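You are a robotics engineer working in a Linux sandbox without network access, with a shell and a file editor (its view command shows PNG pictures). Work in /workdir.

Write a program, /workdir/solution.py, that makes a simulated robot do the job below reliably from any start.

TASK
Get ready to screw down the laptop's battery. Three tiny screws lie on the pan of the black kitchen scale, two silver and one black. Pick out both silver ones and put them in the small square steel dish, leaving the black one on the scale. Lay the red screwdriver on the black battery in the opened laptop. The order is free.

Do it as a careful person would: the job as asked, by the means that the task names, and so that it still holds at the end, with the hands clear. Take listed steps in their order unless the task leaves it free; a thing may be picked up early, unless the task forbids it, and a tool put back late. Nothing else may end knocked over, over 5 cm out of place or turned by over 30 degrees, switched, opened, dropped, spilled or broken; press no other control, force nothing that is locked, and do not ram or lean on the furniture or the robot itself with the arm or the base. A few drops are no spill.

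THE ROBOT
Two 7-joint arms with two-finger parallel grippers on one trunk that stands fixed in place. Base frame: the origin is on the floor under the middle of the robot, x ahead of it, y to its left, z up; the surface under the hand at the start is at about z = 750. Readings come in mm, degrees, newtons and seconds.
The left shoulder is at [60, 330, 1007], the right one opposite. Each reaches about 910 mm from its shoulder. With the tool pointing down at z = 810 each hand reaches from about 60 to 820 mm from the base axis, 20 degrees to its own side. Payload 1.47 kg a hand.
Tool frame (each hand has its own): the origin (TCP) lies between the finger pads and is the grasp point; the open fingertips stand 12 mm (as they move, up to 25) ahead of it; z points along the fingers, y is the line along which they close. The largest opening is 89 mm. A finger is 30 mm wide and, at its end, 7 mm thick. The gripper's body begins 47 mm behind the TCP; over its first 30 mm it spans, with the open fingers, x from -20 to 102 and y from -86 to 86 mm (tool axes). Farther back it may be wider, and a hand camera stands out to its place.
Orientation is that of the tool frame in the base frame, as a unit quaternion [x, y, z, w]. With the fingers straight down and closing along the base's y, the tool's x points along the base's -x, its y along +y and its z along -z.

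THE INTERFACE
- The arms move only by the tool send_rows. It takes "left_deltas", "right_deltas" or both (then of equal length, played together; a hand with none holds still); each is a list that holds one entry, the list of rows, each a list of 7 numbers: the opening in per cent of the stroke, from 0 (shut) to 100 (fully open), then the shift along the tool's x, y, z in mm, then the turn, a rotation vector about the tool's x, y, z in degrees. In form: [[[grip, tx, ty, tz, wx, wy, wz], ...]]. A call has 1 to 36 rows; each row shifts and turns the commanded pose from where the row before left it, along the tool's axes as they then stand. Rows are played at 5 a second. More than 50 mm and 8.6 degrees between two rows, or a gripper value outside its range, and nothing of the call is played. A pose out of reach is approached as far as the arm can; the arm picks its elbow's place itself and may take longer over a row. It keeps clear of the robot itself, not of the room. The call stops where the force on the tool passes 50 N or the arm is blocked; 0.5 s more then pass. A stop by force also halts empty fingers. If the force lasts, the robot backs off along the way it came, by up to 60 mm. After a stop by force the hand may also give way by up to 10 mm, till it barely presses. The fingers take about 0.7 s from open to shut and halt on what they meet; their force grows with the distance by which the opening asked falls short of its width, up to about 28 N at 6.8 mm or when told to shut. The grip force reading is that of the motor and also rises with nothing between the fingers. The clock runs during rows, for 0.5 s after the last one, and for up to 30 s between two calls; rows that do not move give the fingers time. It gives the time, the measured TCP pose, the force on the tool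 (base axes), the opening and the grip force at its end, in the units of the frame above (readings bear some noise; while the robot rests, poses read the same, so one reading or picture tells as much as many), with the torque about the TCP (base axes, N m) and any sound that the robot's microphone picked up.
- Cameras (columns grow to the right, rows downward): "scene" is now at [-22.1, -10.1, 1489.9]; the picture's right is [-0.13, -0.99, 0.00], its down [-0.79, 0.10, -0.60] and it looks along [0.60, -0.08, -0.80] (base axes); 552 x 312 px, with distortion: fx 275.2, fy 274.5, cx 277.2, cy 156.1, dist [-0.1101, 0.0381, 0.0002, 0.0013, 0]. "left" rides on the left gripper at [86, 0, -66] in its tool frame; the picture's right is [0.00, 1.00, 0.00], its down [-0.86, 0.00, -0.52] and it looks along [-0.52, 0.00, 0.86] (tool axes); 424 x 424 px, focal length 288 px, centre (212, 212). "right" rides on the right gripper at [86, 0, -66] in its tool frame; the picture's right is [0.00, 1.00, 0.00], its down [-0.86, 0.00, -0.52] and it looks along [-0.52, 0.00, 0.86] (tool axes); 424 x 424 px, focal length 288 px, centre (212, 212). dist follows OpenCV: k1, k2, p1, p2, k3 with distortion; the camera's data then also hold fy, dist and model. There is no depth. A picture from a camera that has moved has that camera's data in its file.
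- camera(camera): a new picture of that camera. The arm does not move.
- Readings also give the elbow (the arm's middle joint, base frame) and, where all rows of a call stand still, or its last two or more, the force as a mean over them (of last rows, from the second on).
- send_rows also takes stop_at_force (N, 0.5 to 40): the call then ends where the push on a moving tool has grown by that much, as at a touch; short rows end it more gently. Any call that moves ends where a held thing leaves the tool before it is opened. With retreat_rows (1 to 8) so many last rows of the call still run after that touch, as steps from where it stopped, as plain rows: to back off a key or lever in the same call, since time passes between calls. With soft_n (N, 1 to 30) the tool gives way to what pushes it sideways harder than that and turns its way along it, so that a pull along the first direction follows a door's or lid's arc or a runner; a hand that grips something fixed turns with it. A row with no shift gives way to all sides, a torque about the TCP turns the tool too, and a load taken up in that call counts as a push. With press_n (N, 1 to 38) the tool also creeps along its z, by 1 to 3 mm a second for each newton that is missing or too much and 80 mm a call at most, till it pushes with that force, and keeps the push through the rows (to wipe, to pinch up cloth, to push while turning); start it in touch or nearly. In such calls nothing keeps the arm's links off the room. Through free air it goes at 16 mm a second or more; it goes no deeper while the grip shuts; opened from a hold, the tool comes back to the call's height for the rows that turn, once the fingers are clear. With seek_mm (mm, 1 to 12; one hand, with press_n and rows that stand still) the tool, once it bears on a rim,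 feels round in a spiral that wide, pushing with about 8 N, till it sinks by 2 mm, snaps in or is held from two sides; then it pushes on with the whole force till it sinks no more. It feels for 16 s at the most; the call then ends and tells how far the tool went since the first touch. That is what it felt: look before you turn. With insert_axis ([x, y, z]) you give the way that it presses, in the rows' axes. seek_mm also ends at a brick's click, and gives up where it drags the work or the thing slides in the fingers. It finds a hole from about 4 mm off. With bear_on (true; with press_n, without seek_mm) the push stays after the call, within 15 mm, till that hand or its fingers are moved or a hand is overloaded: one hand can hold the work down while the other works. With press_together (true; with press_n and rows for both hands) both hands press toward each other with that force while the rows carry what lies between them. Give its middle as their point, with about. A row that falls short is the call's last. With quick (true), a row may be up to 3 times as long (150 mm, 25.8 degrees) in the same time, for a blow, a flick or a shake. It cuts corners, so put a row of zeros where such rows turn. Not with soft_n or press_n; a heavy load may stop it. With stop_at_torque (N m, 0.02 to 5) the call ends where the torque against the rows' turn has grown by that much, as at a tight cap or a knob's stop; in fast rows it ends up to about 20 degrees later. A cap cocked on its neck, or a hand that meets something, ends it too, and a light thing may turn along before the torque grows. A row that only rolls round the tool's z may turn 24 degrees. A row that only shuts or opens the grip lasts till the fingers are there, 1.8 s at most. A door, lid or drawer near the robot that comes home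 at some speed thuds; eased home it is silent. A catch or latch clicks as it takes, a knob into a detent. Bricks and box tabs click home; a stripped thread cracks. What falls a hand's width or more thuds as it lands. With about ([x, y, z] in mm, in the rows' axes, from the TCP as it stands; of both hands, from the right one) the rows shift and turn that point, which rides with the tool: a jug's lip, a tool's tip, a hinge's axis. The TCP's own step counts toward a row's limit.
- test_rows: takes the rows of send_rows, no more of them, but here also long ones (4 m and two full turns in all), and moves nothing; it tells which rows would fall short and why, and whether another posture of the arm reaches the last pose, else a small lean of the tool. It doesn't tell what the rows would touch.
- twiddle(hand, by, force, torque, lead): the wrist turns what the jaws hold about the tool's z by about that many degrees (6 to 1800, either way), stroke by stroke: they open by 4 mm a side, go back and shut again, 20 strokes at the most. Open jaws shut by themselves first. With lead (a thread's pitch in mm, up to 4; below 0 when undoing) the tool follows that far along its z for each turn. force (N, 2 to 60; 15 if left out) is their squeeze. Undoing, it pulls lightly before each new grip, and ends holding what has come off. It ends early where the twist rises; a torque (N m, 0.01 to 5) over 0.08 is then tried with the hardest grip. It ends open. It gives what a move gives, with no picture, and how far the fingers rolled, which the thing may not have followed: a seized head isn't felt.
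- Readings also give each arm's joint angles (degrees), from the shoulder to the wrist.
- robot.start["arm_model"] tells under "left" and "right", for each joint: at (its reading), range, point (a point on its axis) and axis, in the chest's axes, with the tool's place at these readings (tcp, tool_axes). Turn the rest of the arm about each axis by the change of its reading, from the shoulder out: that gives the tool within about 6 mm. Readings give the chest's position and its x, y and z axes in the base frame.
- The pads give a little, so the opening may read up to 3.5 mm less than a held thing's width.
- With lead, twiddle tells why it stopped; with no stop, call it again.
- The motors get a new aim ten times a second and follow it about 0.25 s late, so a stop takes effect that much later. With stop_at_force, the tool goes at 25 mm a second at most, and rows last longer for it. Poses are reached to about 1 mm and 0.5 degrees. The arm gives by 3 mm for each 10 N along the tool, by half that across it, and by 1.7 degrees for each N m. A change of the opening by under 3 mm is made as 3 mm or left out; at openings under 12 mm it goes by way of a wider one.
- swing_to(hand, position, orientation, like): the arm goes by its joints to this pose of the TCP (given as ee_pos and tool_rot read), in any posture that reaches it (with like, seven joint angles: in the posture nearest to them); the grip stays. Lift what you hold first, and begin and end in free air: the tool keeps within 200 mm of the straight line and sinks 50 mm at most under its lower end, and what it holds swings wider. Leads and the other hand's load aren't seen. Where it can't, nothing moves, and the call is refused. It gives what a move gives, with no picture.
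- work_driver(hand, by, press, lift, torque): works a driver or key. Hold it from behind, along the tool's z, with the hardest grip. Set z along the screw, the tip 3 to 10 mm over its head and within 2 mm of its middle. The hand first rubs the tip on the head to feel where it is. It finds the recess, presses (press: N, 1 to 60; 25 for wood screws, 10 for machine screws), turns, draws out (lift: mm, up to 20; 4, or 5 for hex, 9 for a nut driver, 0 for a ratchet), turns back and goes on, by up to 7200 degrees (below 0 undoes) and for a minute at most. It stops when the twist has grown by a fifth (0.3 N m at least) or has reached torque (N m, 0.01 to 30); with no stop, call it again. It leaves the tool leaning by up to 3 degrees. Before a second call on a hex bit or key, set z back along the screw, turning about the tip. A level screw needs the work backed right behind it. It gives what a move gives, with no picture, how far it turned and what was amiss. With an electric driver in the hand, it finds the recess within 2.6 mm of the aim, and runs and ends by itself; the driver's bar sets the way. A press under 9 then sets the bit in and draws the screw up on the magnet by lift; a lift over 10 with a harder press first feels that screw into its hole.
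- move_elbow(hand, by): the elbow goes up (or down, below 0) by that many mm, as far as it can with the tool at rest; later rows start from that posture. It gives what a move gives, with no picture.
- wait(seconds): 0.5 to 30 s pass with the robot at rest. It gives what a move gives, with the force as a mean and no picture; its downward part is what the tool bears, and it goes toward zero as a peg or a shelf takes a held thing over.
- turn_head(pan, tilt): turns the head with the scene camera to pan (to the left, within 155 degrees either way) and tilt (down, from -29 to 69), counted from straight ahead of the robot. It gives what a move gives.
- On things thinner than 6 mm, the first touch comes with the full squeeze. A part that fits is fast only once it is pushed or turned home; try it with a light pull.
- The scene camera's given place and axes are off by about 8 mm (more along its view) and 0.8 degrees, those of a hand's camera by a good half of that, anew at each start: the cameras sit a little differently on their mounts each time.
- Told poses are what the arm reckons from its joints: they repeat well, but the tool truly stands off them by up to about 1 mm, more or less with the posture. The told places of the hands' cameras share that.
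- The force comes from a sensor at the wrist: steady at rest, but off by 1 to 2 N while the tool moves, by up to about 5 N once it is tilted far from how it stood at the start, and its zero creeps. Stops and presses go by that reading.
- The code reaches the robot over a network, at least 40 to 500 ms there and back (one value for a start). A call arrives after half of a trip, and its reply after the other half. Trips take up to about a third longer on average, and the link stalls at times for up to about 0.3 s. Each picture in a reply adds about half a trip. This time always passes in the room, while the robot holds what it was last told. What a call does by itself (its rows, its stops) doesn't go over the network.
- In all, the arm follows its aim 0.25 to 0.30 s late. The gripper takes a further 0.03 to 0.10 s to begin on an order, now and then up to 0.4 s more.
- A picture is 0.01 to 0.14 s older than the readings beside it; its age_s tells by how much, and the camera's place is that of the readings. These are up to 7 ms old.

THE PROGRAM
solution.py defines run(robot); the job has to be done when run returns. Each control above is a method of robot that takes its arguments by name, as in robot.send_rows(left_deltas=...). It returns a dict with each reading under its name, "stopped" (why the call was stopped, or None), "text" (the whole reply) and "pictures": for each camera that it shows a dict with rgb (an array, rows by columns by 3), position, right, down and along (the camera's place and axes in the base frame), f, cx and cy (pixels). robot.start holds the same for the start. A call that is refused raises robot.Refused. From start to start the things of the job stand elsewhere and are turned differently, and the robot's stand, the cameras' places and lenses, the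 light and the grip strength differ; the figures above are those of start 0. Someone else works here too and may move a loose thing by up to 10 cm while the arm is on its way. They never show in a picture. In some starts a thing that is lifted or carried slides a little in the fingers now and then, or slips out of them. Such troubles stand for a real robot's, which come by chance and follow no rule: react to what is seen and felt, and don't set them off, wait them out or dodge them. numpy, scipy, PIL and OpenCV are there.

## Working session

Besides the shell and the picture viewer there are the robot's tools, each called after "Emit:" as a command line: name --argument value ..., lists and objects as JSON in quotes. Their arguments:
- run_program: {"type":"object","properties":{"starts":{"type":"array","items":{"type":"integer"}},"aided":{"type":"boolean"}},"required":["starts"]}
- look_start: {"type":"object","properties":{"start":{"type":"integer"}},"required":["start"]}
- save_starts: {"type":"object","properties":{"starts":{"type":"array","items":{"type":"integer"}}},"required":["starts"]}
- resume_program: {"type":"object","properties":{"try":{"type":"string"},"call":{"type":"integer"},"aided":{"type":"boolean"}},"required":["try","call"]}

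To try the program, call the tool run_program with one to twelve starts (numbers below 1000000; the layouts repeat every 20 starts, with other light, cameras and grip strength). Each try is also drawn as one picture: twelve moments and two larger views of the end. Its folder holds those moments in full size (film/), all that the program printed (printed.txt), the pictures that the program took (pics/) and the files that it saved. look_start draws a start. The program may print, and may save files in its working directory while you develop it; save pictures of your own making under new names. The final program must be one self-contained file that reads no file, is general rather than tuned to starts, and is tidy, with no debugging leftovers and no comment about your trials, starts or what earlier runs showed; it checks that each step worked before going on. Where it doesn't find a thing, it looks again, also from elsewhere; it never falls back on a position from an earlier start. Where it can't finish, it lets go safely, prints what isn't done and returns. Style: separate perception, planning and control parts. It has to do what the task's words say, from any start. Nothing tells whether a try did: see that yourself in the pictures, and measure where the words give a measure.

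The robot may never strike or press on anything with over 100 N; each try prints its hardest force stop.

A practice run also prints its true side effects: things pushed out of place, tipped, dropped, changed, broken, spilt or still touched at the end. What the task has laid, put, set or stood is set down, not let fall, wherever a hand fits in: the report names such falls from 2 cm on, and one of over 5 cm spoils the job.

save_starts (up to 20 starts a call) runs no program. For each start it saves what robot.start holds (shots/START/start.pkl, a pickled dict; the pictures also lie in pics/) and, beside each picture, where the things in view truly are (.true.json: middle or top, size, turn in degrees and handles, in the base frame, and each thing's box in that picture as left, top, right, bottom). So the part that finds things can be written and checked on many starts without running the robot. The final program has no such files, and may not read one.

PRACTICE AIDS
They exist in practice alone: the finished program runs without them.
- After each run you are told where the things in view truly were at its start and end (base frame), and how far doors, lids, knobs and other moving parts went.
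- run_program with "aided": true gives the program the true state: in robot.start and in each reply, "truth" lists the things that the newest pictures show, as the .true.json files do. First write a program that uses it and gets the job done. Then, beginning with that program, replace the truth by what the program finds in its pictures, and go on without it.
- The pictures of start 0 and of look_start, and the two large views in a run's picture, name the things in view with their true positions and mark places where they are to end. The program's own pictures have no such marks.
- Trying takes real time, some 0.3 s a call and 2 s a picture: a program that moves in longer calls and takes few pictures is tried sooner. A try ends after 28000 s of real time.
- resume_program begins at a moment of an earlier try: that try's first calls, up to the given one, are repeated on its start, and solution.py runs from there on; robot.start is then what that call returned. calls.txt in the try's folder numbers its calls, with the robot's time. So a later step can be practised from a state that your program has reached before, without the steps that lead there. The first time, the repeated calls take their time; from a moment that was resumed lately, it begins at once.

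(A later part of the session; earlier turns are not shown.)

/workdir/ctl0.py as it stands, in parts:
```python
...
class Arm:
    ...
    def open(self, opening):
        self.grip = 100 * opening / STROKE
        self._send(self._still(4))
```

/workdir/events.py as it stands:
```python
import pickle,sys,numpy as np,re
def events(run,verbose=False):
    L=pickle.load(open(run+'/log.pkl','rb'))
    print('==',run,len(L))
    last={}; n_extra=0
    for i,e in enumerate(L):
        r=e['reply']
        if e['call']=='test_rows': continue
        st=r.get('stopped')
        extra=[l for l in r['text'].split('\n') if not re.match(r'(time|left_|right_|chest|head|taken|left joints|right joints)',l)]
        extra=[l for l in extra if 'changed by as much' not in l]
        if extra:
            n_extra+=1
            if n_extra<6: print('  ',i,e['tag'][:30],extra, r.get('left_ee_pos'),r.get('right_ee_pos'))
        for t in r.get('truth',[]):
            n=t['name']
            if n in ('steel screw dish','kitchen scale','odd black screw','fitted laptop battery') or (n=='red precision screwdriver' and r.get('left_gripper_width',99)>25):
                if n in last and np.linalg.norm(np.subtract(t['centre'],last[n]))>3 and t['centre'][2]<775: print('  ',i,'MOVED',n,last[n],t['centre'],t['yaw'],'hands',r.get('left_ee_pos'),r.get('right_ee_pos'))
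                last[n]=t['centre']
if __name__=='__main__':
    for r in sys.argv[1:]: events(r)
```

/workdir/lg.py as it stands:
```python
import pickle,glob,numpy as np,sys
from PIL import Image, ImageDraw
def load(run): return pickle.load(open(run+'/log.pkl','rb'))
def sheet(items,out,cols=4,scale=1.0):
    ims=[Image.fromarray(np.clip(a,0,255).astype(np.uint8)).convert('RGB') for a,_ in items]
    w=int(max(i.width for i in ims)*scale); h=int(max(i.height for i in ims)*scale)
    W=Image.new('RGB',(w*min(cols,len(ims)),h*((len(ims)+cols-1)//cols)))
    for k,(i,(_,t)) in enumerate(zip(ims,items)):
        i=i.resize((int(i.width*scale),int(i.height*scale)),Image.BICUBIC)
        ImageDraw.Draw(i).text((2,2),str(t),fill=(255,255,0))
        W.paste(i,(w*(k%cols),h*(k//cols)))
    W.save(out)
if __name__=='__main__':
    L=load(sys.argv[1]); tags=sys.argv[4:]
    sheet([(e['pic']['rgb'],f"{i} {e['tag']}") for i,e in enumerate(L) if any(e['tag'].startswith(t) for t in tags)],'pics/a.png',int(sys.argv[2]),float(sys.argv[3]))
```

Emit:
run_program --starts '[10,11,12,13,14,15,16,17,18,19]' --aided true

```text
start 10: the program ran to its end; ended at 157 s after 101 calls; force stops 0; side effects: none; picture: runs/006_start10/film.png
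truly, at the start (base frame, mm): steel screw dish middle [494.0, -241.0, 765.0], turned -2.0 degrees; red precision screwdriver middle [725.0, 174.0, 762.0], turned -94.0 degrees; fitted laptop battery middle [805.0, 69.0, 764.0], turned -94.0 degrees; kitchen scale tare button middle [444.0, -55.0, 769.0], slid to -0.0 (shut 0.0, open 2.0); kitchen scale middle [530.0, 0.0, 759.0], turned -90.0 degrees; red screwdriver's swivel cap middle [720.0, 99.0, 762.0], turned to -0.0 degrees (shut 0.0, open 360.0)
truly, at the end (base frame, mm): steel screw dish middle [494.0, -241.0, 765.0], turned -2.0 degrees; battery screw middle [494.0, -228.0, 756.0], turned 41.0 degrees; red precision screwdriver middle [798.0, 68.0, 777.0], turned -94.0 degrees; fitted laptop battery middle [805.0, 69.0, 764.0], turned -94.0 degrees; kitchen scale tare button middle [444.0, -55.0, 769.0], slid to -0.0 (shut 0.0, open 2.0); kitchen scale middle [530.0, 0.0, 759.0], turned -90.0 degrees; laptop bottom cover middle [759.0, -407.0, 752.0], turned -95.0 degrees; screw box lid middle [765.0, 495.0, 855.0], turned to 125.6 degrees (shut 0.0, open 185.0)
truly, parts that move: kitchen scale tare button slides from 0 (shut) to 2 (open) mm: -0 at the start, -0 to -0 on the way, -0 at the end; red screwdriver's swivel cap turns from 0 (shut) to 360 (open) degrees: -0 at the start, -0 to -0 on the way, -0 at the end; screw box lid turns from 0 (shut) to 185 (open) degrees: 125.6 at the start, 125.6 to 125.6 on the way, 125.6 at the end; laptop screen turns from 0 (shut) to 130 (open) degrees: -0 at the start, -0 to -0 on the way, -0 at the end; left laptop fan turns from 0 (shut) to 360 (open) degrees: 0 at the start, 0 to 0 on the way, -0 at the end; right laptop fan turns from 0 (shut) to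 360 (open) degrees: 0 at the start, 0 to 0 on the way, -0 at the end; middle tower drawer slides from 0 (shut) to 105 (open) mm: 0 at the start, 0 to 0 on the way, 0 at the end; second tower drawer slides from 0 (shut) to 105 (open) mm: 0 at the start, 0 to 0 on the way, 0 at the end

start 11: the program ran to its end; ended at 170 s after 101 calls; force stops 0; side effects: none; picture: runs/006_start11/film.png
truly, at the start (base frame, mm): steel screw dish middle [387.0, -224.0, 765.0], turned -174.0 degrees; red precision screwdriver middle [675.0, 224.0, 762.0], turned -94.0 degrees; fitted laptop battery middle [755.0, 119.0, 764.0], turned -94.0 degrees; kitchen scale tare button middle [394.0, -5.0, 769.0], slid to -0.0 (shut 0.0, open 2.0); kitchen scale middle [480.0, 50.0, 759.0], turned -90.0 degrees; red screwdriver's swivel cap middle [670.0, 149.0, 762.0], turned to -0.0 degrees (shut 0.0, open 360.0)
truly, at the end (base frame, mm): battery screw middle [388.0, -232.0, 756.0], turned -47.0 degrees; steel screw dish middle [387.0, -224.0, 765.0], turned -174.0 degrees; red precision screwdriver middle [746.0, 119.0, 777.0], turned -93.0 degrees; fitted laptop battery middle [755.0, 119.0, 764.0], turned -94.0 degrees; laptop bottom cover middle [709.0, -357.0, 752.0], turned -95.0 degrees; kitchen scale middle [480.0, 50.0, 759.0], turned -90.0 degrees; screw box lid middle [715.0, 545.0, 855.0], turned to 125.6 degrees (shut 0.0, open 185.0)
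truly, parts that move: kitchen scale tare button slides from 0 (shut) to 2 (open) mm: -0 at the start, -0 to -0 on the way, -0 at the end; red screwdriver's swivel cap turns from 0 (shut) to 360 (open) degrees: -0 at the start, -0.3 to -0 on the way, -0.3 at the end; laptop screen turns from 0 (shut) to 130 (open) degrees: -0 at the start, -0 to -0 on the way, -0 at the end; screw box lid turns from 0 (shut) to 185 (open) degrees: 125.6 at the start, 125.6 to 125.6 on the way, 125.6 at the end; left laptop fan turns from 0 (shut) to 360 (open) degrees: 0 at the start, 0 to 0 on the way, 0 at the end; right laptop fan turns from 0 (shut) to 360 (open) degrees: 0 at the start, 0 to 0 on the way, 0 at the end; fourth tower drawer slides from 0 (shut) to 105 (open) mm: 0 at the start, 0 to 0 on the way, 0 at the end; top tower drawer slides from 0 (shut) to 105 (open) mm: 0 at the start, 0 to 0 on the way, 0 at the end

start 12: the program ran to its end; ended at 154 s after 100 calls; force stops 0; side effects: none; picture: runs/006_start12/film.png
truly, at the start (base frame, mm): steel screw dish middle [532.0, -187.0, 765.0], turned 26.0 degrees; red precision screwdriver middle [625.0, 174.0, 762.0], turned -94.0 degrees; fitted laptop battery middle [705.0, 69.0, 764.0], turned -94.0 degrees; kitchen scale tare button middle [344.0, -55.0, 769.0], slid to -0.0 (shut 0.0, open 2.0); kitchen scale middle [430.0, 0.0, 759.0], turned -90.0 degrees; red screwdriver's swivel cap middle [620.0, 99.0, 762.0], turned to -0.0 degrees (shut 0.0, open 360.0); laptop bottom cover middle [659.0, -407.0, 752.0], turned -95.0 degrees; orange screwdriver middle [728.0, -120.0, 758.0], turned -7.0 degrees
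truly, at the end (base frame, mm): steel screw dish middle [532.0, -187.0, 765.0], turned 26.0 degrees; red precision screwdriver middle [695.0, 70.0, 777.0], turned -94.0 degrees; fitted laptop battery middle [705.0, 69.0, 764.0], turned -94.0 degrees; kitchen scale middle [430.0, 0.0, 759.0], turned -90.0 degrees; screw box lid middle [665.0, 495.0, 855.0], turned to 125.6 degrees (shut 0.0, open 185.0); laptop bottom cover middle [659.0, -407.0, 752.0], turned -95.0 degrees; compartment screw box middle [701.0, 351.0, 767.0], turned -76.0 degrees; orange screwdriver middle [728.0, -120.0, 758.0], turned -7.0 degrees; red screwdriver's swivel cap middle [689.0, -6.0, 777.0], turned to -0.0 degrees (shut 0.0, open 360.0); loose rubber foot middle [766.0, -145.0, 753.0], turned 10.0 degrees; bit holder cover middle [809.0, -327.0, 794.0], turned -90.0 degrees; cleaning toothbrush middle [779.0, -161.0, 758.0], turned 20.0 degrees
truly, parts that move: kitchen scale tare button slides from 0 (shut) to 2 (open) mm: -0 at the start, -0 to -0 on the way, -0 at the end; red screwdriver's swivel cap turns from 0 (shut) to 360 (open) degrees: -0 at the start, -0 to -0 on the way, -0 at the end; screw box lid turns from 0 (shut) to 185 (open) degrees: 125.6 at the start, 125.6 to 125.6 on the way, 125.6 at the end; top tower drawer slides from 0 (shut) to 105 (open) mm: 0 at the start, 0 to 0 on the way, 0 at the end; fourth tower drawer slides from 0 (shut) to 105 (open) mm: 0 at the start, 0 to 0 on the way, 0 at the end; laptop screen turns from 0 (shut) to 130 (open) degrees: -0 at the start, -0 to -0 on the way, -0 at the end; left laptop fan turns from 0 (shut) to 360 (open) degrees: 0 at the start, 0 to 0 on the way, -0 at the end; middle tower drawer slides from 0 (shut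) to 105 (open) mm: 0 at the start, 0 to 0 on the way, 0 at the end

start 13: the program ran to its end; ended at 172 s after 102 calls; force stops 0; side effects: none; picture: runs/006_start13/film.png
truly, at the start (base frame, mm): steel screw dish middle [439.0, -353.0, 765.0], turned 79.0 degrees; red precision screwdriver middle [675.0, 174.0, 762.0], turned -94.0 degrees; fitted laptop battery middle [755.0, 69.0, 764.0], turned -94.0 degrees; kitchen scale tare button middle [394.0, -55.0, 769.0], slid to -0.0 (shut 0.0, open 2.0); kitchen scale middle [480.0, 0.0, 759.0], turned -90.0 degrees; laptop bottom cover middle [709.0, -407.0, 752.0], turned -95.0 degrees; orange screwdriver middle [778.0, -120.0, 758.0], turned -7.0 degrees; loose rubber foot middle [816.0, -145.0, 753.0], turned 10.0 degrees; cleaning toothbrush middle [829.0, -161.0, 758.0], turned 20.0 degrees; red screwdriver's swivel cap middle [670.0, 99.0, 762.0], turned to -0.0 degrees (shut 0.0, open 360.0); orange screwdriver's swivel cap middle [841.0, -128.0, 761.0], turned to 0.0 degrees (shut 0.0, open 360.0); bit holder cover middle [859.0, -327.0, 794.0], turned -90.0 degrees
truly, at the end (base frame, mm): steel screw dish middle [439.0, -353.0, 765.0], turned 79.0 degrees; battery screw middle [439.0, -343.0, 757.0], turned -52.0 degrees; red precision screwdriver middle [747.0, 69.0, 777.0], turned -94.0 degrees; fitted laptop battery middle [755.0, 69.0, 764.0], turned -94.0 degrees; kitchen scale tare button middle [394.0, -55.0, 769.0], slid to -0.0 (shut 0.0, open 2.0); kitchen scale middle [480.0, 0.0, 759.0], turned -90.0 degrees; screw box lid middle [715.0, 495.0, 855.0], turned to 125.6 degrees (shut 0.0, open 185.0); laptop bottom cover middle [709.0, -407.0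, 752.0], turned -95.0 degrees
truly, parts that move: kitchen scale tare button slides from 0 (shut) to 2 (open) mm: -0 at the start, -0 to -0 on the way, -0 at the end; red screwdriver's swivel cap turns from 0 (shut) to 360 (open) degrees: -0 at the start, -0 to -0 on the way, -0 at the end; orange screwdriver's swivel cap turns from 0 (shut) to 360 (open) degrees: 0 at the start, 0 to 0 on the way, 0 at the end; screw box lid turns from 0 (shut) to 185 (open) degrees: 125.6 at the start, 125.6 to 125.6 on the way, 125.6 at the end; laptop screen turns from 0 (shut) to 130 (open) degrees: -0 at the start, -0 to -0 on the way, -0 at the end; left laptop fan turns from 0 (shut) to 360 (open) degrees: 0 at the start, 0 to 0 on the way, 0 at the end; top tower drawer slides from 0 (shut) to 105 (open) mm: 0 at the start, 0 to 0 on the way, 0 at the end; right laptop fan turns from 0 (shut) to 360 (open) degrees: 0 at the start, 0 to 0 on the way, 0 at the end

start 14: the program ran to its end; ended at 173 s after 101 calls; force stops 0; side effects: none; picture: runs/006_start14/film.png
truly, at the start (base frame, mm): steel screw dish middle [371.0, -157.0, 765.0], turned 171.0 degrees; red precision screwdriver middle [675.0, 174.0, 762.0], turned -94.0 degrees; fitted laptop battery middle [755.0, 69.0, 764.0], turned -94.0 degrees; kitchen scale tare button middle [394.0, -55.0, 769.0], slid to -0.0 (shut 0.0, open 2.0); kitchen scale middle [480.0, 0.0, 759.0], turned -90.0 degrees; red screwdriver's swivel cap middle [670.0, 99.0, 762.0], turned to -0.0 degrees (shut 0.0, open 360.0); screw box lid middle [715.0, 495.0, 855.0], turned to 125.6 degrees (shut 0.0, open 185.0)
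truly, at the end (base frame, mm): steel screw dish middle [371.0, -157.0, 765.0], turned 171.0 degrees; red precision screwdriver middle [746.0, 69.0, 777.0], turned -94.0 degrees; fitted laptop battery middle [755.0, 69.0, 764.0], turned -94.0 degrees; kitchen scale tare button middle [394.0, -55.0, 769.0], slid to -0.0 (shut 0.0, open 2.0); kitchen scale middle [480.0, 0.0, 759.0], turned -90.0 degrees; screw box lid middle [715.0, 495.0, 855.0], turned to 125.6 degrees (shut 0.0, open 185.0); laptop bottom cover middle [709.0, -407.0, 752.0], turned -95.0 degrees
truly, parts that move: kitchen scale tare button slides from 0 (shut) to 2 (open) mm: -0 at the start, -0 to -0 on the way, -0 at the end; red screwdriver's swivel cap turns from 0 (shut) to 360 (open) degrees: -0 at the start, -0 to -0 on the way, -0 at the end; screw box lid turns from 0 (shut) to 185 (open) degrees: 125.6 at the start, 125.6 to 125.6 on the way, 125.6 at the end; laptop screen turns from 0 (shut) to 130 (open) degrees: -0 at the start, -0 to -0 on the way, -0 at the end; left laptop fan turns from 0 (shut) to 360 (open) degrees: 0 at the start, 0 to 0 on the way, -0 at the end; right laptop fan turns from 0 (shut) to 360 (open) degrees: 0 at the start, 0 to 0 on the way, -0 at the end; middle tower drawer slides from 0 (shut) to 105 (open) mm: 0 at the start, 0 to 0 on the way, 0 at the end; second tower drawer slides from 0 (shut) to 105 (open) mm: 0 at the start, 0 to 0 on the way, 0 at the end

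start 15: the program ran to its end; ended at 158 s after 101 calls; force stops 0; side effects: none; picture: runs/006_start15/film.png
truly, at the start (base frame, mm): steel screw dish middle [537.0, -279.0, 765.0], turned 14.0 degrees; red precision screwdriver middle [675.0, 224.0, 762.0], turned -94.0 degrees; fitted laptop battery middle [755.0, 119.0, 764.0], turned -94.0 degrees; kitchen scale middle [480.0, 50.0, 759.0], turned -90.0 degrees; kitchen scale tare button middle [394.0, -5.0, 769.0], slid to -0.0 (shut 0.0, open 2.0); red screwdriver's swivel cap middle [670.0, 149.0, 762.0], turned to -0.0 degrees (shut 0.0, open 360.0)
truly, at the end (base frame, mm): steel screw dish middle [538.0, -279.0, 765.0], turned 14.0 degrees; battery screw middle [538.0, -269.0, 757.0], turned -6.0 degrees; red precision screwdriver middle [747.0, 117.0, 777.0], turned -94.0 degrees; fitted laptop battery middle [755.0, 119.0, 764.0], turned -94.0 degrees; laptop bottom cover middle [710.0, -357.0, 752.0], turned -95.0 degrees; kitchen scale middle [480.0, 50.0, 759.0], turned -90.0 degrees
truly, parts that move: kitchen scale tare button slides from 0 (shut) to 2 (open) mm: -0 at the start, -0 to -0 on the way, -0 at the end; red screwdriver's swivel cap turns from 0 (shut) to 360 (open) degrees: -0 at the start, -0.1 to -0 on the way, -0.1 at the end; laptop screen turns from 0 (shut) to 130 (open) degrees: -0 at the start, -0 to -0 on the way, -0 at the end; screw box lid turns from 0 (shut) to 185 (open) degrees: 125.6 at the start, 125.6 to 125.6 on the way, 125.6 at the end; right laptop fan turns from 0 (shut) to 360 (open) degrees: 0 at the start, 0 to 0 on the way, -0 at the end; left laptop fan turns from 0 (shut) to 360 (open) degrees: 0 at the start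, 0 to 0 on the way, -0 at the end; orange screwdriver's swivel cap turns from 0 (shut) to 360 (open) degrees: 0 at the start, 0 to 0 on the way, 0 at the end; second tower drawer slides from 0 (shut) to 105 (open) mm: 0 at the start, 0 to 0 on the way, 0 at the end

start 16: the program ran to its end; ended at 190 s after 100 calls; force stops 0; side effects: none; picture: runs/006_start16/film.png
truly, at the start (base frame, mm): steel screw dish middle [372.0, -338.0, 765.0], turned -167.0 degrees; red precision screwdriver middle [625.0, 174.0, 762.0], turned -94.0 degrees; fitted laptop battery middle [705.0, 69.0, 764.0], turned -94.0 degrees; kitchen scale tare button middle [344.0, -55.0, 769.0], slid to -0.0 (shut 0.0, open 2.0); kitchen scale middle [430.0, 0.0, 759.0], turned -90.0 degrees; laptop bottom cover middle [659.0, -407.0, 752.0], turned -95.0 degrees; orange screwdriver middle [728.0, -120.0, 758.0], turned -7.0 degrees; red screwdriver's swivel cap middle [620.0, 99.0, 762.0], turned to -0.0 degrees (shut 0.0, open 360.0); loose rubber foot middle [766.0, -145.0, 753.0], turned 10.0 degrees; cleaning toothbrush middle [779.0, -161.0, 758.0], turned 20.0 degrees
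truly, at the end (base frame, mm): battery screw middle [373.0, -347.0, 757.0], turned -37.0 degrees; steel screw dish middle [372.0, -338.0, 765.0], turned -167.0 degrees; battery screw middle [371.0, -331.0, 756.0], turned 9.0 degrees; red precision screwdriver middle [696.0, 69.0, 777.0], turned -94.0 degrees; fitted laptop battery middle [705.0, 69.0, 764.0], turned -94.0 degrees; kitchen scale tare button middle [344.0, -55.0, 769.0], slid to -0.0 (shut 0.0, open 2.0); kitchen scale middle [430.0, 0.0, 759.0], turned -90.0 degrees; screw box lid middle [665.0, 495.0, 855.0], turned to 125.6 degrees (shut 0.0, open 185.0); laptop bottom cover middle [659.0, -407.0, 752.0], turned -95.0 degrees; compartment screw box middle [701.0, 351.0, 767.0], turned -76.0 degrees; orange screwdriver middle [728.0, -120.0, 758.0], turned -7.0 degrees; red screwdriver's swivel cap middle [691.0, -6.0, 777.0], turned to -0.0 degrees (shut 0.0, open 360.0); loose rubber foot middle [766.0, -145.0, 753.0], turned 10.0 degrees; bit holder cover middle [809.0, -327.0, 794.0], turned -90.0 degrees; cleaning toothbrush middle [779.0, -161.0, 758.0], turned 20.0 degrees
truly, parts that move: kitchen scale tare button slides from 0 (shut) to 2 (open) mm: -0 at the start, -0 to -0 on the way, -0 at the end; red screwdriver's swivel cap turns from 0 (shut) to 360 (open) degrees: -0 at the start, -0 to -0 on the way, -0 at the end; screw box lid turns from 0 (shut) to 185 (open) degrees: 125.6 at the start, 125.6 to 125.6 on the way, 125.6 at the end; top tower drawer slides from 0 (shut) to 105 (open) mm: 0 at the start, 0 to 0 on the way, 0 at the end; fourth tower drawer slides from 0 (shut) to 105 (open) mm: 0 at the start, 0 to 0 on the way, 0 at the end; laptop screen turns from 0 (shut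) to 130 (open) degrees: -0 at the start, -0 to -0 on the way, -0 at the end; middle tower drawer slides from 0 (shut) to 105 (open) mm: 0 at the start, 0 to 0 on the way, 0 at the end; left laptop fan turns from 0 (shut) to 360 (open) degrees: 0 at the start, 0 to 0 on the way, 0 at the end

start 17: the program ran to its end; ended at 195 s after 101 calls; force stops 0; side effects: none; picture: runs/006_start17/film.png
truly, at the start (base frame, mm): steel screw dish middle [524.0, -409.0, 765.0], turned -166.0 degrees; red precision screwdriver middle [675.0, 174.0, 762.0], turned -94.0 degrees; fitted laptop battery middle [755.0, 69.0, 764.0], turned -94.0 degrees; red screwdriver's swivel cap middle [670.0, 99.0, 762.0], turned to -0.0 degrees (shut 0.0, open 360.0); kitchen scale middle [480.0, 0.0, 759.0], turned -90.0 degrees; kitchen scale tare button middle [394.0, -55.0, 769.0], slid to -0.0 (shut 0.0, open 2.0); screw box lid middle [715.0, 495.0, 855.0], turned to 125.6 degrees (shut 0.0, open 185.0); compartment screw box middle [750.0, 351.0, 767.0], turned -76.0 degrees; large hinge plate middle [726.0, 403.0, 754.0], turned -73.0 degrees; port board middle [722.0, 420.0, 755.0], turned 25.0 degrees; narrow hinge plate middle [752.0, 395.0, 753.0], turned -87.0 degrees; port board middle [744.0, 410.0, 754.0], turned 7.0 degrees; small coin cell middle [742.0, 424.0, 754.0], turned -76.0 degrees; large coin cell middle [772.0, 405.0, 754.0], turned -75.0 degrees; dark-wired power jack middle [774.0, 423.0, 756.0], turned 14.0 degrees; pink-wired power jack middle [774.0, 433.0, 756.0], turned -1.0 degrees
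truly, at the end (base frame, mm): steel screw dish middle [524.0, -409.0, 765.0], turned -166.0 degrees; red precision screwdriver middle [746.0, 69.0, 777.0], turned -94.0 degrees; fitted laptop battery middle [755.0, 69.0, 764.0], turned -94.0 degrees; kitchen scale tare button middle [394.0, -55.0, 769.0], slid to -0.0 (shut 0.0, open 2.0); kitchen scale middle [480.0, 0.0, 759.0], turned -90.0 degrees; screw box lid middle [715.0, 495.0, 855.0], turned to 125.6 degrees (shut 0.0, open 185.0); laptop bottom cover middle [710.0, -407.0, 752.0], turned -95.0 degrees
truly, parts that move: red screwdriver's swivel cap turns from 0 (shut) to 360 (open) degrees: -0 at the start, -0 to -0 on the way, -0 at the end; kitchen scale tare button slides from 0 (shut) to 2 (open) mm: -0 at the start, -0 to -0 on the way, -0 at the end; screw box lid turns from 0 (shut) to 185 (open) degrees: 125.6 at the start, 125.6 to 125.6 on the way, 125.6 at the end; laptop screen turns from 0 (shut) to 130 (open) degrees: -0 at the start, -0 to -0 on the way, -0 at the end; left laptop fan turns from 0 (shut) to 360 (open) degrees: 0 at the start, 0 to 0 on the way, 0 at the end; right laptop fan turns from 0 (shut) to 360 (open) degrees: 0 at the start, 0 to 0 on the way, 0 at the end; middle tower drawer slides from 0 (shut) to 105 (open) mm: 0 at the start, 0 to 0 on the way, 0 at the end; second tower drawer slides from 0 (shut) to 105 (open) mm: 0 at the start, 0 to 0 on the way, 0 at the end

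start 18: the program crashed; ended at 84 s after 45 calls; force stops 0; side effects: none; picture: runs/006_start18/film.png
truly, at the start (base frame, mm): steel screw dish middle [553.0, -276.0, 765.0], turned -77.0 degrees; red precision screwdriver middle [725.0, 174.0, 762.0], turned -94.0 degrees; fitted laptop battery middle [805.0, 69.0, 764.0], turned -94.0 degrees; kitchen scale tare button middle [444.0, -55.0, 769.0], slid to -0.0 (shut 0.0, open 2.0); kitchen scale middle [530.0, 0.0, 759.0], turned -90.0 degrees; red screwdriver's swivel cap middle [720.0, 99.0, 762.0], turned to -0.0 degrees (shut 0.0, open 360.0); compartment screw box middle [801.0, 351.0, 767.0], turned -76.0 degrees; screw box lid middle [765.0, 495.0, 855.0], turned to 125.6 degrees (shut 0.0, open 185.0)
truly, at the end (base frame, mm): battery screw middle [567.0, 72.0, 771.0], turned 142.0 degrees; steel screw dish middle [553.0, -276.0, 765.0], turned -77.0 degrees; red precision screwdriver middle [798.0, 69.0, 777.0], turned -94.0 degrees; fitted laptop battery middle [805.0, 69.0, 764.0], turned -94.0 degrees; kitchen scale middle [530.0, 0.0, 759.0], turned -90.0 degrees; odd black screw middle [508.0, 0.0, 771.0], turned -90.0 degrees; red screwdriver's swivel cap middle [793.0, -7.0, 777.0], turned to -0.0 degrees (shut 0.0, open 360.0); laptop screen middle [857.0, 79.0, 754.0], turned to -0.0 degrees (shut 0.0, open 130.0); woven work mat middle [856.0, 23.0, 751.0], turned -90.0 degrees; opened laptop middle [857.0, 79.0, 762.0], turned -94.0 degrees; foil-wrapped SSD middle [864.0, -12.0, 764.0], turned -95.0 degrees; orange screwdriver middle [828.0, -120.0, 758.0], turned -7.0 degrees; compartment screw box middle [801.0, 351.0, 767.0], turned -76.0 degrees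; right laptop fan middle [912.0, -48.0, 766.0], turned to -0.0 degrees (shut 0.0, open 360.0); memory shield middle [935.0, 63.0, 765.0], turned -94.0 degrees; left laptop fan middle [929.0, 156.0, 766.0], turned to -0.0 degrees (shut 0.0, open 360.0)
truly, parts that move: kitchen scale tare button slides from 0 (shut) to 2 (open) mm: -0 at the start, -0 to -0 on the way, -0 at the end; red screwdriver's swivel cap turns from 0 (shut) to 360 (open) degrees: -0 at the start, -0 to -0 on the way, -0 at the end; screw box lid turns from 0 (shut) to 185 (open) degrees: 125.6 at the start, 125.6 to 125.6 on the way, 125.6 at the end; laptop screen turns from 0 (shut) to 130 (open) degrees: -0 at the start, -0 to -0 on the way, -0 at the end; left laptop fan turns from 0 (shut) to 360 (open) degrees: 0 at the start, 0 to 0 on the way, -0 at the end; right laptop fan turns from 0 (shut) to 360 (open) degrees: 0 at the start, 0 to 0 on the way, -0 at the end; fourth tower drawer slides from 0 (shut) to 105 (open) mm: 0 at the start, 0 to 0 on the way, 0 at the end; middle tower drawer slides from 0 (shut) to 105 (open) mm: 0 at the start, 0 to 0 on the way, 0 at the end
Traceback (most recent call last):
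  File "solution.py", line 153, in run
    try: _run(robot)
         ~~~~^^^^^^^
  File "solution.py", line 103, in run
    R.move([*(q+15*heading(yaw))[:2],820],yaw,opening=89); snap('right',f'close{k}')
    ~~~~~~^^^^^^^^^^^^^^^^^^^^^^^^^^^^^^^^^^^^^^^^^^^^^^^
  File "solution.py", line 43, in move
    if np.linalg.norm(pos - self.pos) > 5 or abs(yaw - self.yaw) > 3: raise RuntimeError('short')
                                                                      ^^^^^^^^^^^^^^^^^^^^^^^^^^^
RuntimeError: short

start 19: the program ran to its end; ended at 147 s after 102 calls; force stops 0; side effects: none; picture: runs/006_start19/film.png
truly, at the start (base frame, mm): steel screw dish middle [403.0, -202.0, 765.0], turned 135.0 degrees; red precision screwdriver middle [675.0, 174.0, 762.0], turned -94.0 degrees; fitted laptop battery middle [755.0, 69.0, 764.0], turned -94.0 degrees; kitchen scale tare button middle [394.0, -55.0, 769.0], slid to -0.0 (shut 0.0, open 2.0); kitchen scale middle [480.0, 0.0, 759.0], turned -90.0 degrees; red screwdriver's swivel cap middle [670.0, 99.0, 762.0], turned to -0.0 degrees (shut 0.0, open 360.0); orange screwdriver middle [778.0, -120.0, 758.0], turned -7.0 degrees; laptop bottom cover middle [709.0, -407.0, 752.0], turned -95.0 degrees
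truly, at the end (base frame, mm): battery screw middle [403.0, -212.0, 757.0], turned -134.0 degrees; steel screw dish middle [403.0, -202.0, 765.0], turned 135.0 degrees; red precision screwdriver middle [748.0, 69.0, 777.0], turned -94.0 degrees; fitted laptop battery middle [755.0, 69.0, 764.0], turned -94.0 degrees; kitchen scale tare button middle [394.0, -55.0, 769.0], slid to -0.0 (shut 0.0, open 2.0); kitchen scale middle [480.0, 0.0, 759.0], turned -90.0 degrees; screw box lid middle [715.0, 495.0, 855.0], turned to 125.6 degrees (shut 0.0, open 185.0); laptop bottom cover middle [709.0, -407.0, 752.0], turned -95.0 degrees
truly, parts that move: kitchen scale tare button slides from 0 (shut) to 2 (open) mm: -0 at the start, -0 to -0 on the way, -0 at the end; red screwdriver's swivel cap turns from 0 (shut) to 360 (open) degrees: -0 at the start, -0 to -0 on the way, -0 at the end; screw box lid turns from 0 (shut) to 185 (open) degrees: 125.6 at the start, 125.6 to 125.6 on the way, 125.6 at the end; laptop screen turns from 0 (shut) to 130 (open) degrees: -0 at the start, -0 to -0 on the way, -0 at the end; left laptop fan turns from 0 (shut) to 360 (open) degrees: 0 at the start, 0 to 0 on the way, 0 at the end; right laptop fan turns from 0 (shut) to 360 (open) degrees: 0 at the start, 0 to 0 on the way, 0 at the end; fourth tower drawer slides from 0 (shut) to 105 (open) mm: 0 at the start, 0 to 0 on the way, 0 at the end; middle tower drawer slides from 0 (shut) to 105 (open) mm: 0 at the start, 0 to 0 on the way, 0 at the end
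```

```bash
cd /workdir; python3 events.py runs/006_start* | cut -c1-300; python3 - <<'E'
import pickle,glob,numpy as np
for s in range(20):
    run=glob.glob(f'/workdir/runs/00[56]_start{s}')[0]
    L=pickle.load(open(run+'/log.pkl','rb'))
    sc=[t for t in L[0]['reply']['truth'] if t['name']=='kitchen scale'][0]['centre']
    seen=[]
    for e in L:
        if e['tag']=='hover0': break
        for t in e['reply'].get('truth',[]):
            if t['name'] in('battery screw','odd black screw'):
                k=(t['name'][0],int(t['centre'][0]-sc[0]),int(t['centre'][1]-sc[1]),t['tilt'])
                if k not in seen and abs(k[1])<130: seen.append(k)
    J=np.array([e['reply']['right_joint angles'] for e in L if 'right_joint angles' in e['reply']])
    print(s,sorted(seen),J.min(0).round()[[0,2,6]],J.max(0).round()[[0,2,6]])
E
```

```text
== runs/006_start10 102
== runs/006_start11 102
== runs/006_start12 101
== runs/006_start13 103
== runs/006_start14 102
== runs/006_start15 102
== runs/006_start16 101
== runs/006_start17 102
== runs/006_start18 46
   43 move<<module> ['right hand out of reach, approached as far as the arm can: row 6 (row 6: joint 1 at its end (1 is at the shoulder); short by 7.0 mm and 3.0 degrees)'] [400.6, 349.5, 1050.8] [552.4, 74.1, 824.2]
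   44 move<<module> ['right hand out of reach, approached as far as the arm can: row 1 (row 1: joint 1 at its end (1 is at the shoulder); short by 6.0 mm and 3.0 degrees)'] [400.5, 349.6, 1050.8] [552.2, 74.3, 824.0]
   45 move<<module> ['right hand out of reach, approached as far as the arm can: row 1 (row 1: joint 1 at its end (1 is at the shoulder); short by 6.0 mm and 2.0 degrees)'] [400.5, 349.6, 1050.8] [552.3, 75.1, 822.9]
== runs/006_start19 103
0 [('b', 45, -33, 0), ('b', 86, -28, 0), ('o', -22, 0, 0)] [  67. -158. -138.] [175. -48. 176.]
1 [('b', 88, 27, 0), ('b', 97, -19, 0), ('o', -22, 0, 0)] [  55. -175. -146.] [175. -37. 176.]
2 [('b', -53, -2, 0), ('b', 45, 56, 0), ('o', -22, 0, 0)] [  52. -155. -147.] [176. -34. 176.]
3 [('b', 73, 52, 0), ('b', 92, -54, 0), ('o', -22, 0, 0)] [  54. -125. -171.] [110. -36. 176.]
4 [('b', -13, -48, 0), ('b', 52, 38, 0), ('o', -22, 0, 0)] [  16. -126. -176.] [105.  -9. 175.]
5 [('b', 42, -6, 0), ('b', 85, -1, 0), ('o', -22, 0, 0)] [-113.  -73. -175.] [107. 114. 176.]
6 [('b', -44, 27, 0), ('b', 93, 13, 0), ('o', -22, 0, 0)] [  44. -124. -175.] [107. -25. 176.]
7 [('b', 56, 75, 0), ('b', 64, -34, 0), ('o', -22, 0, 0)] [  51. -126. -172.] [112. -35. 176.]
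8 [('b', -50, -70, 0), ('b', 0, -4, 0), ('o', -22, 0, 0)] [-117.  -91. -176.] [112.  93. 176.]
9 [('b', -11, 51, 0), ('b', 50, 7, 0), ('o', -22, 0, 0)] [ -20. -127. -176.] [ 90.  19. 176.]
10 [('b', 28, 52, 0), ('b', 38, 11, 0), ('o', -22, 0, 0)] [  52. -122. -148.] [175. -34. 133.]
11 [('b', 15, -66, 0), ('b', 83, -12, 0), ('o', -22, 0, 0)] [ -94.  -86. -167.] [ 99. 122. 124.]
12 [('b', -49, -48, 0), ('b', -28, 36, 0), ('o', -22, 0, 0)] [  31.  -93. -176.] [125. -11. 100.]
13 [('b', -8, -38, 0), ('b', 56, -5, 0), ('o', -22, 0, 0)] [  41. -123. -160.] [170. -14. 134.]
14 [('b', -40, 5, 0), ('b', -18, -77, 0), ('o', -22, 0, 0)] [ -11.  -89. -176.] [107.  43. 115.]
15 [('b', -51, -53, 0), ('b', 94, 60, 0), ('o', -22, 0, 0)] [ -11.  -69. -176.] [104.  41. 118.]
16 [('b', 53, -1, 0), ('b', 72, -74, 0), ('o', -22, 0, 0)] [ -92.  -93. -176.] [112. 121. 123.]
17 [('b', -21, 35, 0), ('b', 37, 81, 0), ('o', -22, 0, 0)] [ -79.  -81. -176.] [101. 120. 128.]
18 [('b', 37, 72, 0), ('b', 60, -81, 0), ('o', -22, 0, 0)] [  53. -122. -147.] [175. -35. 133.]
19 [('b', 0, -56, 0), ('b', 76, -58, 0), ('o', -22, 0, 0)] [ -11.  -90. -175.] [101.  46. 116.]
```

```bash
cd /workdir; cat > joints.py <<'E'
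import pickle,sys,numpy as np
from scipy.spatial.transform import Rotation as Rot
L=pickle.load(open(sys.argv[1]+'/log.pkl','rb')); h=sys.argv[2]
prev=None
for i,e in enumerate(L):
    r=e['reply']
    if h+'_joint angles' not in r or e['call']=='test_rows': continue
    J=np.array(r[h+'_joint angles'])
    if prev is not None and np.abs(J-prev).max()<(float(sys.argv[3]) if len(sys.argv)>3 else 12): continue
    prev=J
    y=(Rot.from_quat(r[h+'_tool_rot'])*Rot.from_quat([0,1,0,0]).inv()).as_euler('ZXY',degrees=True)
    print(i,int(r['time']),np.int_(r[h+'_ee_pos']),int(y[0]),'J',np.int_(J),'elbow',np.int_(r[h+'_elbow']))
E
python3 joints.py runs/006_start18 right; python3 joints.py runs/006_start16 right;  python3 joints.py runs/006_start16 left
```

```text
0 0 [ 434 -162 1048] 0 J [  85  -23  -51  117  -18   78 -139] elbow [  93 -420 1289]
6 7 [ 429 -229  999] -59 J [ 64 -25 -42 129 -17  71 -89] elbow [  53 -425 1289]
10 14 [ 430 -230  950] -119 J [ 53 -19 -35 135 -12  60 -34] elbow [  51 -393 1297]
14 23 [ 400 -329 1000] 0 J [  67  -48  -50  134  -35   82 -146] elbow [  22 -527 1227]
35 65 [530   0 879] 0 J [ 168  -40 -120   96  -37   65 -121] elbow [ 275 -327 1213]
37 70 [529   0 880] -85 J [ 168  -40 -119   96  -38   65  -35] elbow [ 276 -329 1212]
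39 74 [529   0 880] -170 J [ 168  -40 -120   96  -37   65   48] elbow [ 273 -328 1214]
41 78 [530  -1 879] 105 J [ 168  -39 -121   97  -36   64  132] elbow [ 272 -326 1215]
43 81 [552  74 824] 147 J [175 -82 -88  77 -83  93 105] elbow [ 354 -301 1045]
0 0 [ 423 -185 1018] 0 J [  81  -28  -49  124  -21   75 -139] elbow [  83 -443 1281]
6 7 [ 429 -230  999] -60 J [ 64 -25 -42 129 -17  70 -89] elbow [  53 -425 1289]
10 14 [ 429 -228  950] -119 J [ 53 -19 -35 135 -12  61 -34] elbow [  51 -393 1298]
14 23 [ 400 -330 1000] 0 J [  67  -48  -50  134  -35   82 -146] elbow [  22 -526 1227]
35 64 [430   0 879] 0 J [  99   21  -61  117   23   53 -155] elbow [  85 -194 1271]
37 68 [429   0 879] -85 J [109  34 -76 116  38  60 -80] elbow [  50 -148 1243]
39 72 [430   0 880] -170 J [112  49 -85 114  53  71  -4] elbow [  22 -100 1193]
41 76 [430   0 880] 105 J [112  62 -92 113  64  81  74] elbow [   8  -71 1144]
43 79 [470   6 820] 150 J [101  60 -78 108  64  72  30] elbow [  59  -64 1142]
45 84 [478 -15 820] -105 J [ 96  47 -69 111  52  60 -71] elbow [  83  -96 1191]
47 89 [498   0 820] 0 J [  82   37  -52  106   36   54 -166] elbow [ 129 -131 1218]
55 103 [ 405 -338  815] 0 J [  65  -18  -69  152  -28   38 -160] elbow [  73 -418 1291]
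63 115 [ 372 -347  830] 0 J [  52  -29  -59  157  -36   44 -156] elbow [  22 -452 1276]
64 121 [ 461 -134  821] -159 J [ 65  11 -39 132  11  39  -2] elbow [ 131 -254 1286]
65 123 [490 -65 818] 149 J [ 71  24 -42 118  23  45  45] elbow [ 143 -192 1257]
67 128 [497 -89 820] -104 J [ 52  18 -24 120  11  42 -54] elbow [ 162 -232 1269]
69 132 [517 -73 820] 0 J [  37   21   -8  114    4   44 -153] elbow [ 189 -241 1259]
77 147 [ 408 -338  815] 0 J [  32   -8  -34  153   -8   33 -175] elbow [  77 -355 1303]
88 164 [ 354 -367  829] -119 J [  7 -20 -16 161  -8  38 -61] elbow [   8 -351 1298]
90 169 [ 354 -307  829] 119 J [ -6 -20  12 162   6  37  59] elbow [   7 -312 1299]
92 173 [429   0 879] 105 J [  8  13  35 118  -9  51 123] elbow [ 164 -284 1282]
94 178 [429   0 879] -170 J [  0  14  44 118 -13  51  41] elbow [ 171 -294 1281]
96 182 [430   0 880] -85 J [-14  20  60 117 -22  53 -37] elbow [ 196 -318 1270]
98 186 [428   0 880] 0 J [ -25   32   75  117  -37   59 -111] elbow [ 234 -356 1247]
100 189 [ 431 -259 1000] 0 J [ -91   47  121  127  -38   83 -134] elbow [ 100 -527 1227]
0 0 [ 363  145 1097] 0 J [  61  -25  -22  118   -9   86 -138] elbow [  37  413 1291]
2 3 [ 470  200 1049] 0 J [  58  -12  -36  113   -7   76 -156] elbow [  76  364 1302]
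8 11 [ 470  200 1000] 60 J [ 50 -10 -30 120  -5  68 -97] elbow [  76  352 1303]
12 18 [470 199 950] 119 J [ 44  -6 -25 126  -3  59 -39] elbow [  84  338 1303]
15 27 [575  79 940] 0 J [  40   22  -17   93    7   65 -158] elbow [ 189  240 1260]
17 31 [624 174 859] 86 J [ 42  32 -32  96  20  57 -91] elbow [ 222  220 1230]
25 44 [694  51 811] 85 J [ 36  58 -24  57  22  68 -79] elbow [ 294  184 1118]
32 57 [573  80 940] 0 J [  38   21  -15   94    6   64 -158] elbow [ 187  245 1262]
34 61 [ 401  351 1051] 0 J [  30  -30  -26  128  -13   80 -170] elbow [ -22  403 1283]
```

```bash
cd /workdir; cat > perc.py <<'E'
import cv2
import numpy as np
from scipy import ndimage
from scipy.optimize import least_squares
from scipy.spatial.transform import Rotation as Rot

TABLE_Z = 750.0
STROKE = 89.0
HAND_CAMERA_AT = np.array([86.5, 0.0, -66.4])
HAND_CAMERA_AXES = np.array([[0, 1, 0], [-0.856, 0, -0.517], [-0.517, 0, 0.856]])


def heading(yaw):
    return np.array([np.cos(np.radians(yaw)), np.sin(np.radians(yaw))])


def tip_length(opening):
    """How far the fingertips stand ahead of the TCP at this opening."""
    return float(np.interp(opening, [0, 22, 36, 53, 70, 89], [25, 25, 24.3, 22.3, 18.5, 12]))


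class Grid:
    """A square raster on a level plane: rows run along x, columns along y."""

    def __init__(self, centre, half, step):
        self.step = step
        ticks = np.arange(-round(half / step), round(half / step) + 1) * step
        self.xy = np.stack(np.meshgrid(centre[0] + ticks, centre[1] + ticks, indexing="ij"), -1)

    def place(self, row, col):
        return self.xy[0, 0] + self.step * np.stack([row, col], -1)


class View:
    """One picture with its camera. A hand camera also has a mount error and fingers in sight."""

    def __init__(self, picture, opening=None, mount=None):
        self.rgb = np.asarray(picture["rgb"])[..., :3].astype(np.float32)
        self.focal = np.array([picture["f"], picture.get("fy") or picture["f"]])
        self.middle = np.array([picture["cx"], picture["cy"]]) - 0.5
        self.dist = np.zeros(5) if picture.get("dist") is None else np.asarray(picture["dist"], float)
        self.told_at = np.array(picture["position"], float)
        self.told_axes = np.array([picture["right"], picture["down"], picture["along"]], float)
        self.opening = opening
        self.set_mount(np.zeros(6) if mount is None else mount)

    def set_mount(self, mount):
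        self.at, self.axes = self.pose(mount)
        self.clear = self._clear_of_fingers()

    def pose(self, mount):
        turn = Rot.from_rotvec(mount[3:], degrees=True).as_matrix()
        return self.told_at + mount[:3] @ self.told_axes, turn @ self.told_axes

    def project(self, points):
        local = (points - self.at) @ self.axes.T
        depth = np.maximum(local[..., 2], 1.0)
        x, y = local[..., 0] / depth, local[..., 1] / depth
        k1, k2, p1, p2, k3 = self.dist
        r2 = x * x + y * y
        gain = np.where(r2 < 4, 1 + r2 * (k1 + r2 * (k2 + r2 * k3)), 10)
        bent = np.stack([x * gain + 2 * p1 * x * y + p2 * (r2 + 2 * x * x),
                         y * gain + 2 * p2 * x * y + p1 * (r2 + 2 * y * y)], -1)
        return bent * self.focal + self.middle

    def _clear_of_fingers(self):
        clear = np.ones(self.rgb.shape[:2], np.uint8)
        if self.opening is not None:
            inner, tip = self.opening / 2, tip_length(self.opening)
            finger = [(y, z) for y in (inner - 1.5, inner + 13) for z in (tip + 2, tip - 50)]
            linkage = [(inner, tip - 38), (inner + 24, tip - 30), (inner, -45), (80, -45)]
            for side in (-1, 1):
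                for outline in (finger, linkage):
                    corners = np.array([(x, side * y, z) for x in (-18, 18) for y, z in outline])
                    points = self.told_at + (corners - HAND_CAMERA_AT) @ HAND_CAMERA_AXES.T @ self.told_axes
                    cv2.fillConvexPoly(clear, cv2.convexHull(np.int32(self.project(points))), 0)
            clear[-20:] = 0
        clear[:2] = clear[-2:] = clear[:, :2] = clear[:, -2:] = 0
        return clear

    def sample(self, xy, z):
        """Colours at these places of the level plane z, and whether each is in sight."""
        pixels = np.float32(self.project(np.concatenate([xy, np.full(xy.shape[:-1] + (1,), z)], -1)))
        pixels = np.clip(pixels, -10, 5000)
        colours = cv2.remap(self.rgb, pixels, None, cv2.INTER_LINEAR, borderMode=cv2.BORDER_REPLICATE)
        return colours, cv2.remap(self.clear, pixels, None, cv2.INTER_NEAREST) > 0


def warmth(rgb):
    """Log ratio of red to blue: high on wood, near zero on grey things."""
    return np.log((rgb[..., 0] + 4) / (rgb[..., 2] + 4))


def brightness(rgb):
    return rgb.mean(-1)
E
cat > data.py <<'E'
import pickle,glob,numpy as np,os
from lg import sheet
def run_of(s): return glob.glob(f'/workdir/runs/00[56]_start{s}')[0]
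def shots(run):
    L=pickle.load(open(run+'/log.pkl','rb')); out=[]; width={}
    for i,e in enumerate(L):
        r=e['reply']
        if e['call']=='test_rows': continue
        for h in('left','right'):
            if h+'_gripper_width' in r: width[h]=r[h+'_gripper_width']
        for c,p in r.get('pictures',{}).items():
            out.append(dict(i=i,tag=e['tag'],cam=c,pic=p,opening=width.get(c),truth=r.get('truth',[])))
    return out
def thing(sh,name):
    t=[t for t in sh['truth'] if t['name']==name]
    return t[0] if t else None
E
cat > t_col.py <<'E'
from perc import *; from data import *
for s in range(20):
    S=shots(run_of(s)); row=[]
    for tag,cam in (('survey','right'),('survey','left'),('survey','scene')):
        sh=[x for x in S if x['tag']==tag and x['cam']==cam][0]
        v=View(sh['pic'],sh['opening'])
        sc=np.array(thing(sh,'kitchen scale')['centre']); d=np.array(thing(sh,'steel screw dish')['centre'])
        def st(c,half,z):
            rgb,ok=v.sample(Grid(c,half,2).xy,z)
            if ok.sum()<5: return '   -    '
            return '%5.2f/%3d'%(np.median(warmth(rgb[ok])),np.median(brightness(rgb[ok])))
        row.append(cam[0]+' wood '+st(sc+(0,120 if cam=='left' else -115,0),20,750)+' pan '+st(sc,40,768)+(' dish '+st(d,25,780) if cam!='left' else ' mat '+st(sc+(190,-10,0),10,751)))
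    print(s,' | '.join(row))
E
python3 t_col.py
```

```text
0 r wood  0.43/149 pan  0.01/ 52 dish -0.00/187 | l wood  0.48/ 79 pan -0.04/ 46 mat  0.07/144 | s wood  0.44/106 pan -0.02/ 50 dish -0.03/125
1 r wood  0.41/133 pan -0.04/ 50 dish -0.05/157 | l wood  0.54/ 68 pan  0.01/ 40 mat  0.11/133 | s wood  0.53/102 pan  0.07/ 54 dish  0.04/120
2 r wood  0.30/ 97 pan -0.05/ 50 dish -0.05/155 | l wood  0.56/ 76 pan -0.01/ 60 mat    -     | s wood  0.36/ 75 pan -0.07/ 52 dish -0.06/138
3 r wood  0.39/120 pan -0.05/ 42 dish -0.03/214 | l wood  0.43/ 70 pan -0.06/ 46 mat  0.02/132 | s wood  0.43/105 pan -0.02/ 51 dish -0.03/128
4 r wood  0.45/159 pan  0.02/ 60 dish -0.00/165 | l wood  0.51/ 70 pan -0.04/ 50 mat  0.08/134 | s wood  0.47/104 pan  0.00/ 46 dish -0.03/104
5 r wood  0.39/120 pan -0.06/ 43 dish -0.06/158 | l wood  0.48/ 83 pan -0.05/ 50 mat  0.06/154 | s wood  0.44/ 96 pan -0.03/ 52 dish -0.05/119
6 r wood  0.54/101 pan  0.06/ 39 dish  0.05/138 | l wood  0.67/ 66 pan  0.14/ 49 mat  0.23/137 | s wood  0.45/129 pan -0.01/ 60 dish -0.02/152
7 r wood  0.43/144 pan -0.01/ 47 dish -0.00/220 | l wood  0.57/ 67 pan  0.04/ 37 mat  0.14/114 | s wood  0.46/ 99 pan -0.02/ 54 dish -0.01/128
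8 r wood  0.30/131 pan -0.14/ 42 dish -0.16/130 | l wood  0.53/ 64 pan  0.01/ 35 mat  0.10/121 | s wood  0.35/103 pan -0.14/ 55 dish -0.15/ 78
9 r wood  0.38/129 pan -0.09/ 59 dish -0.09/153 | l wood  0.51/ 68 pan -0.05/ 60 mat  0.07/143 | s wood  0.46/ 97 pan -0.02/ 51 dish -0.02/114
10 r wood  0.24/137 pan -0.21/ 66 dish -0.19/181 | l wood  0.52/ 73 pan -0.03/ 54 mat    -     | s wood  0.33/104 pan -0.14/ 53 dish -0.14/127
11 r wood  0.40/114 pan -0.09/ 48 dish -0.02/229 | l wood  0.56/ 78 pan  0.02/ 57 mat  0.16/145 | s wood  0.33/102 pan -0.18/ 51 dish -0.17/134
12 r wood  0.31/133 pan -0.14/ 47 dish -0.15/171 | l wood  0.41/ 92 pan -0.09/ 56 mat  0.00/176 | s wood  0.41/ 97 pan -0.08/ 46 dish -0.09/105
13 r wood  0.35/132 pan -0.12/ 53 dish -0.11/160 | l wood  0.51/ 79 pan -0.03/ 51 mat  0.08/154 | s wood  0.52/ 79 pan -0.00/ 43 dish -0.01/ 92
14 r wood  0.43/124 pan -0.03/ 45 dish -0.00/254 | l wood  0.43/ 72 pan -0.12/ 45 mat  0.00/142 | s wood  0.45/ 99 pan -0.03/ 52 dish -0.02/153
15 r wood  0.41/129 pan -0.10/ 58 dish -0.10/169 | l wood  0.52/ 67 pan -0.05/ 50 mat  0.10/140 | s wood  0.46/105 pan -0.03/ 51 dish -0.04/113
16 r wood  0.39/139 pan -0.04/ 48 dish -0.02/221 | l wood  0.52/101 pan  0.01/ 56 mat  0.11/178 | s wood  0.38/ 98 pan -0.12/ 51 dish -0.12/118
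17 r wood  0.43/151 pan  0.01/ 62 dish -0.02/169 | l wood  0.51/ 97 pan -0.03/ 63 mat  0.08/175 | s wood  0.38/ 99 pan -0.08/ 50 dish -0.11/107
18 r wood  0.50/122 pan  0.03/ 48 dish  0.04/162 | l wood  0.59/ 66 pan  0.01/ 47 mat    -     | s wood  0.52/ 93 pan  0.05/ 51 dish  0.07/111
19 r wood  0.53/129 pan  0.05/ 53 dish  0.06/221 | l wood  0.61/ 84 pan  0.06/ 54 mat  0.19/146 | s wood  0.50/119 pan  0.04/ 58 dish  0.02/151
```

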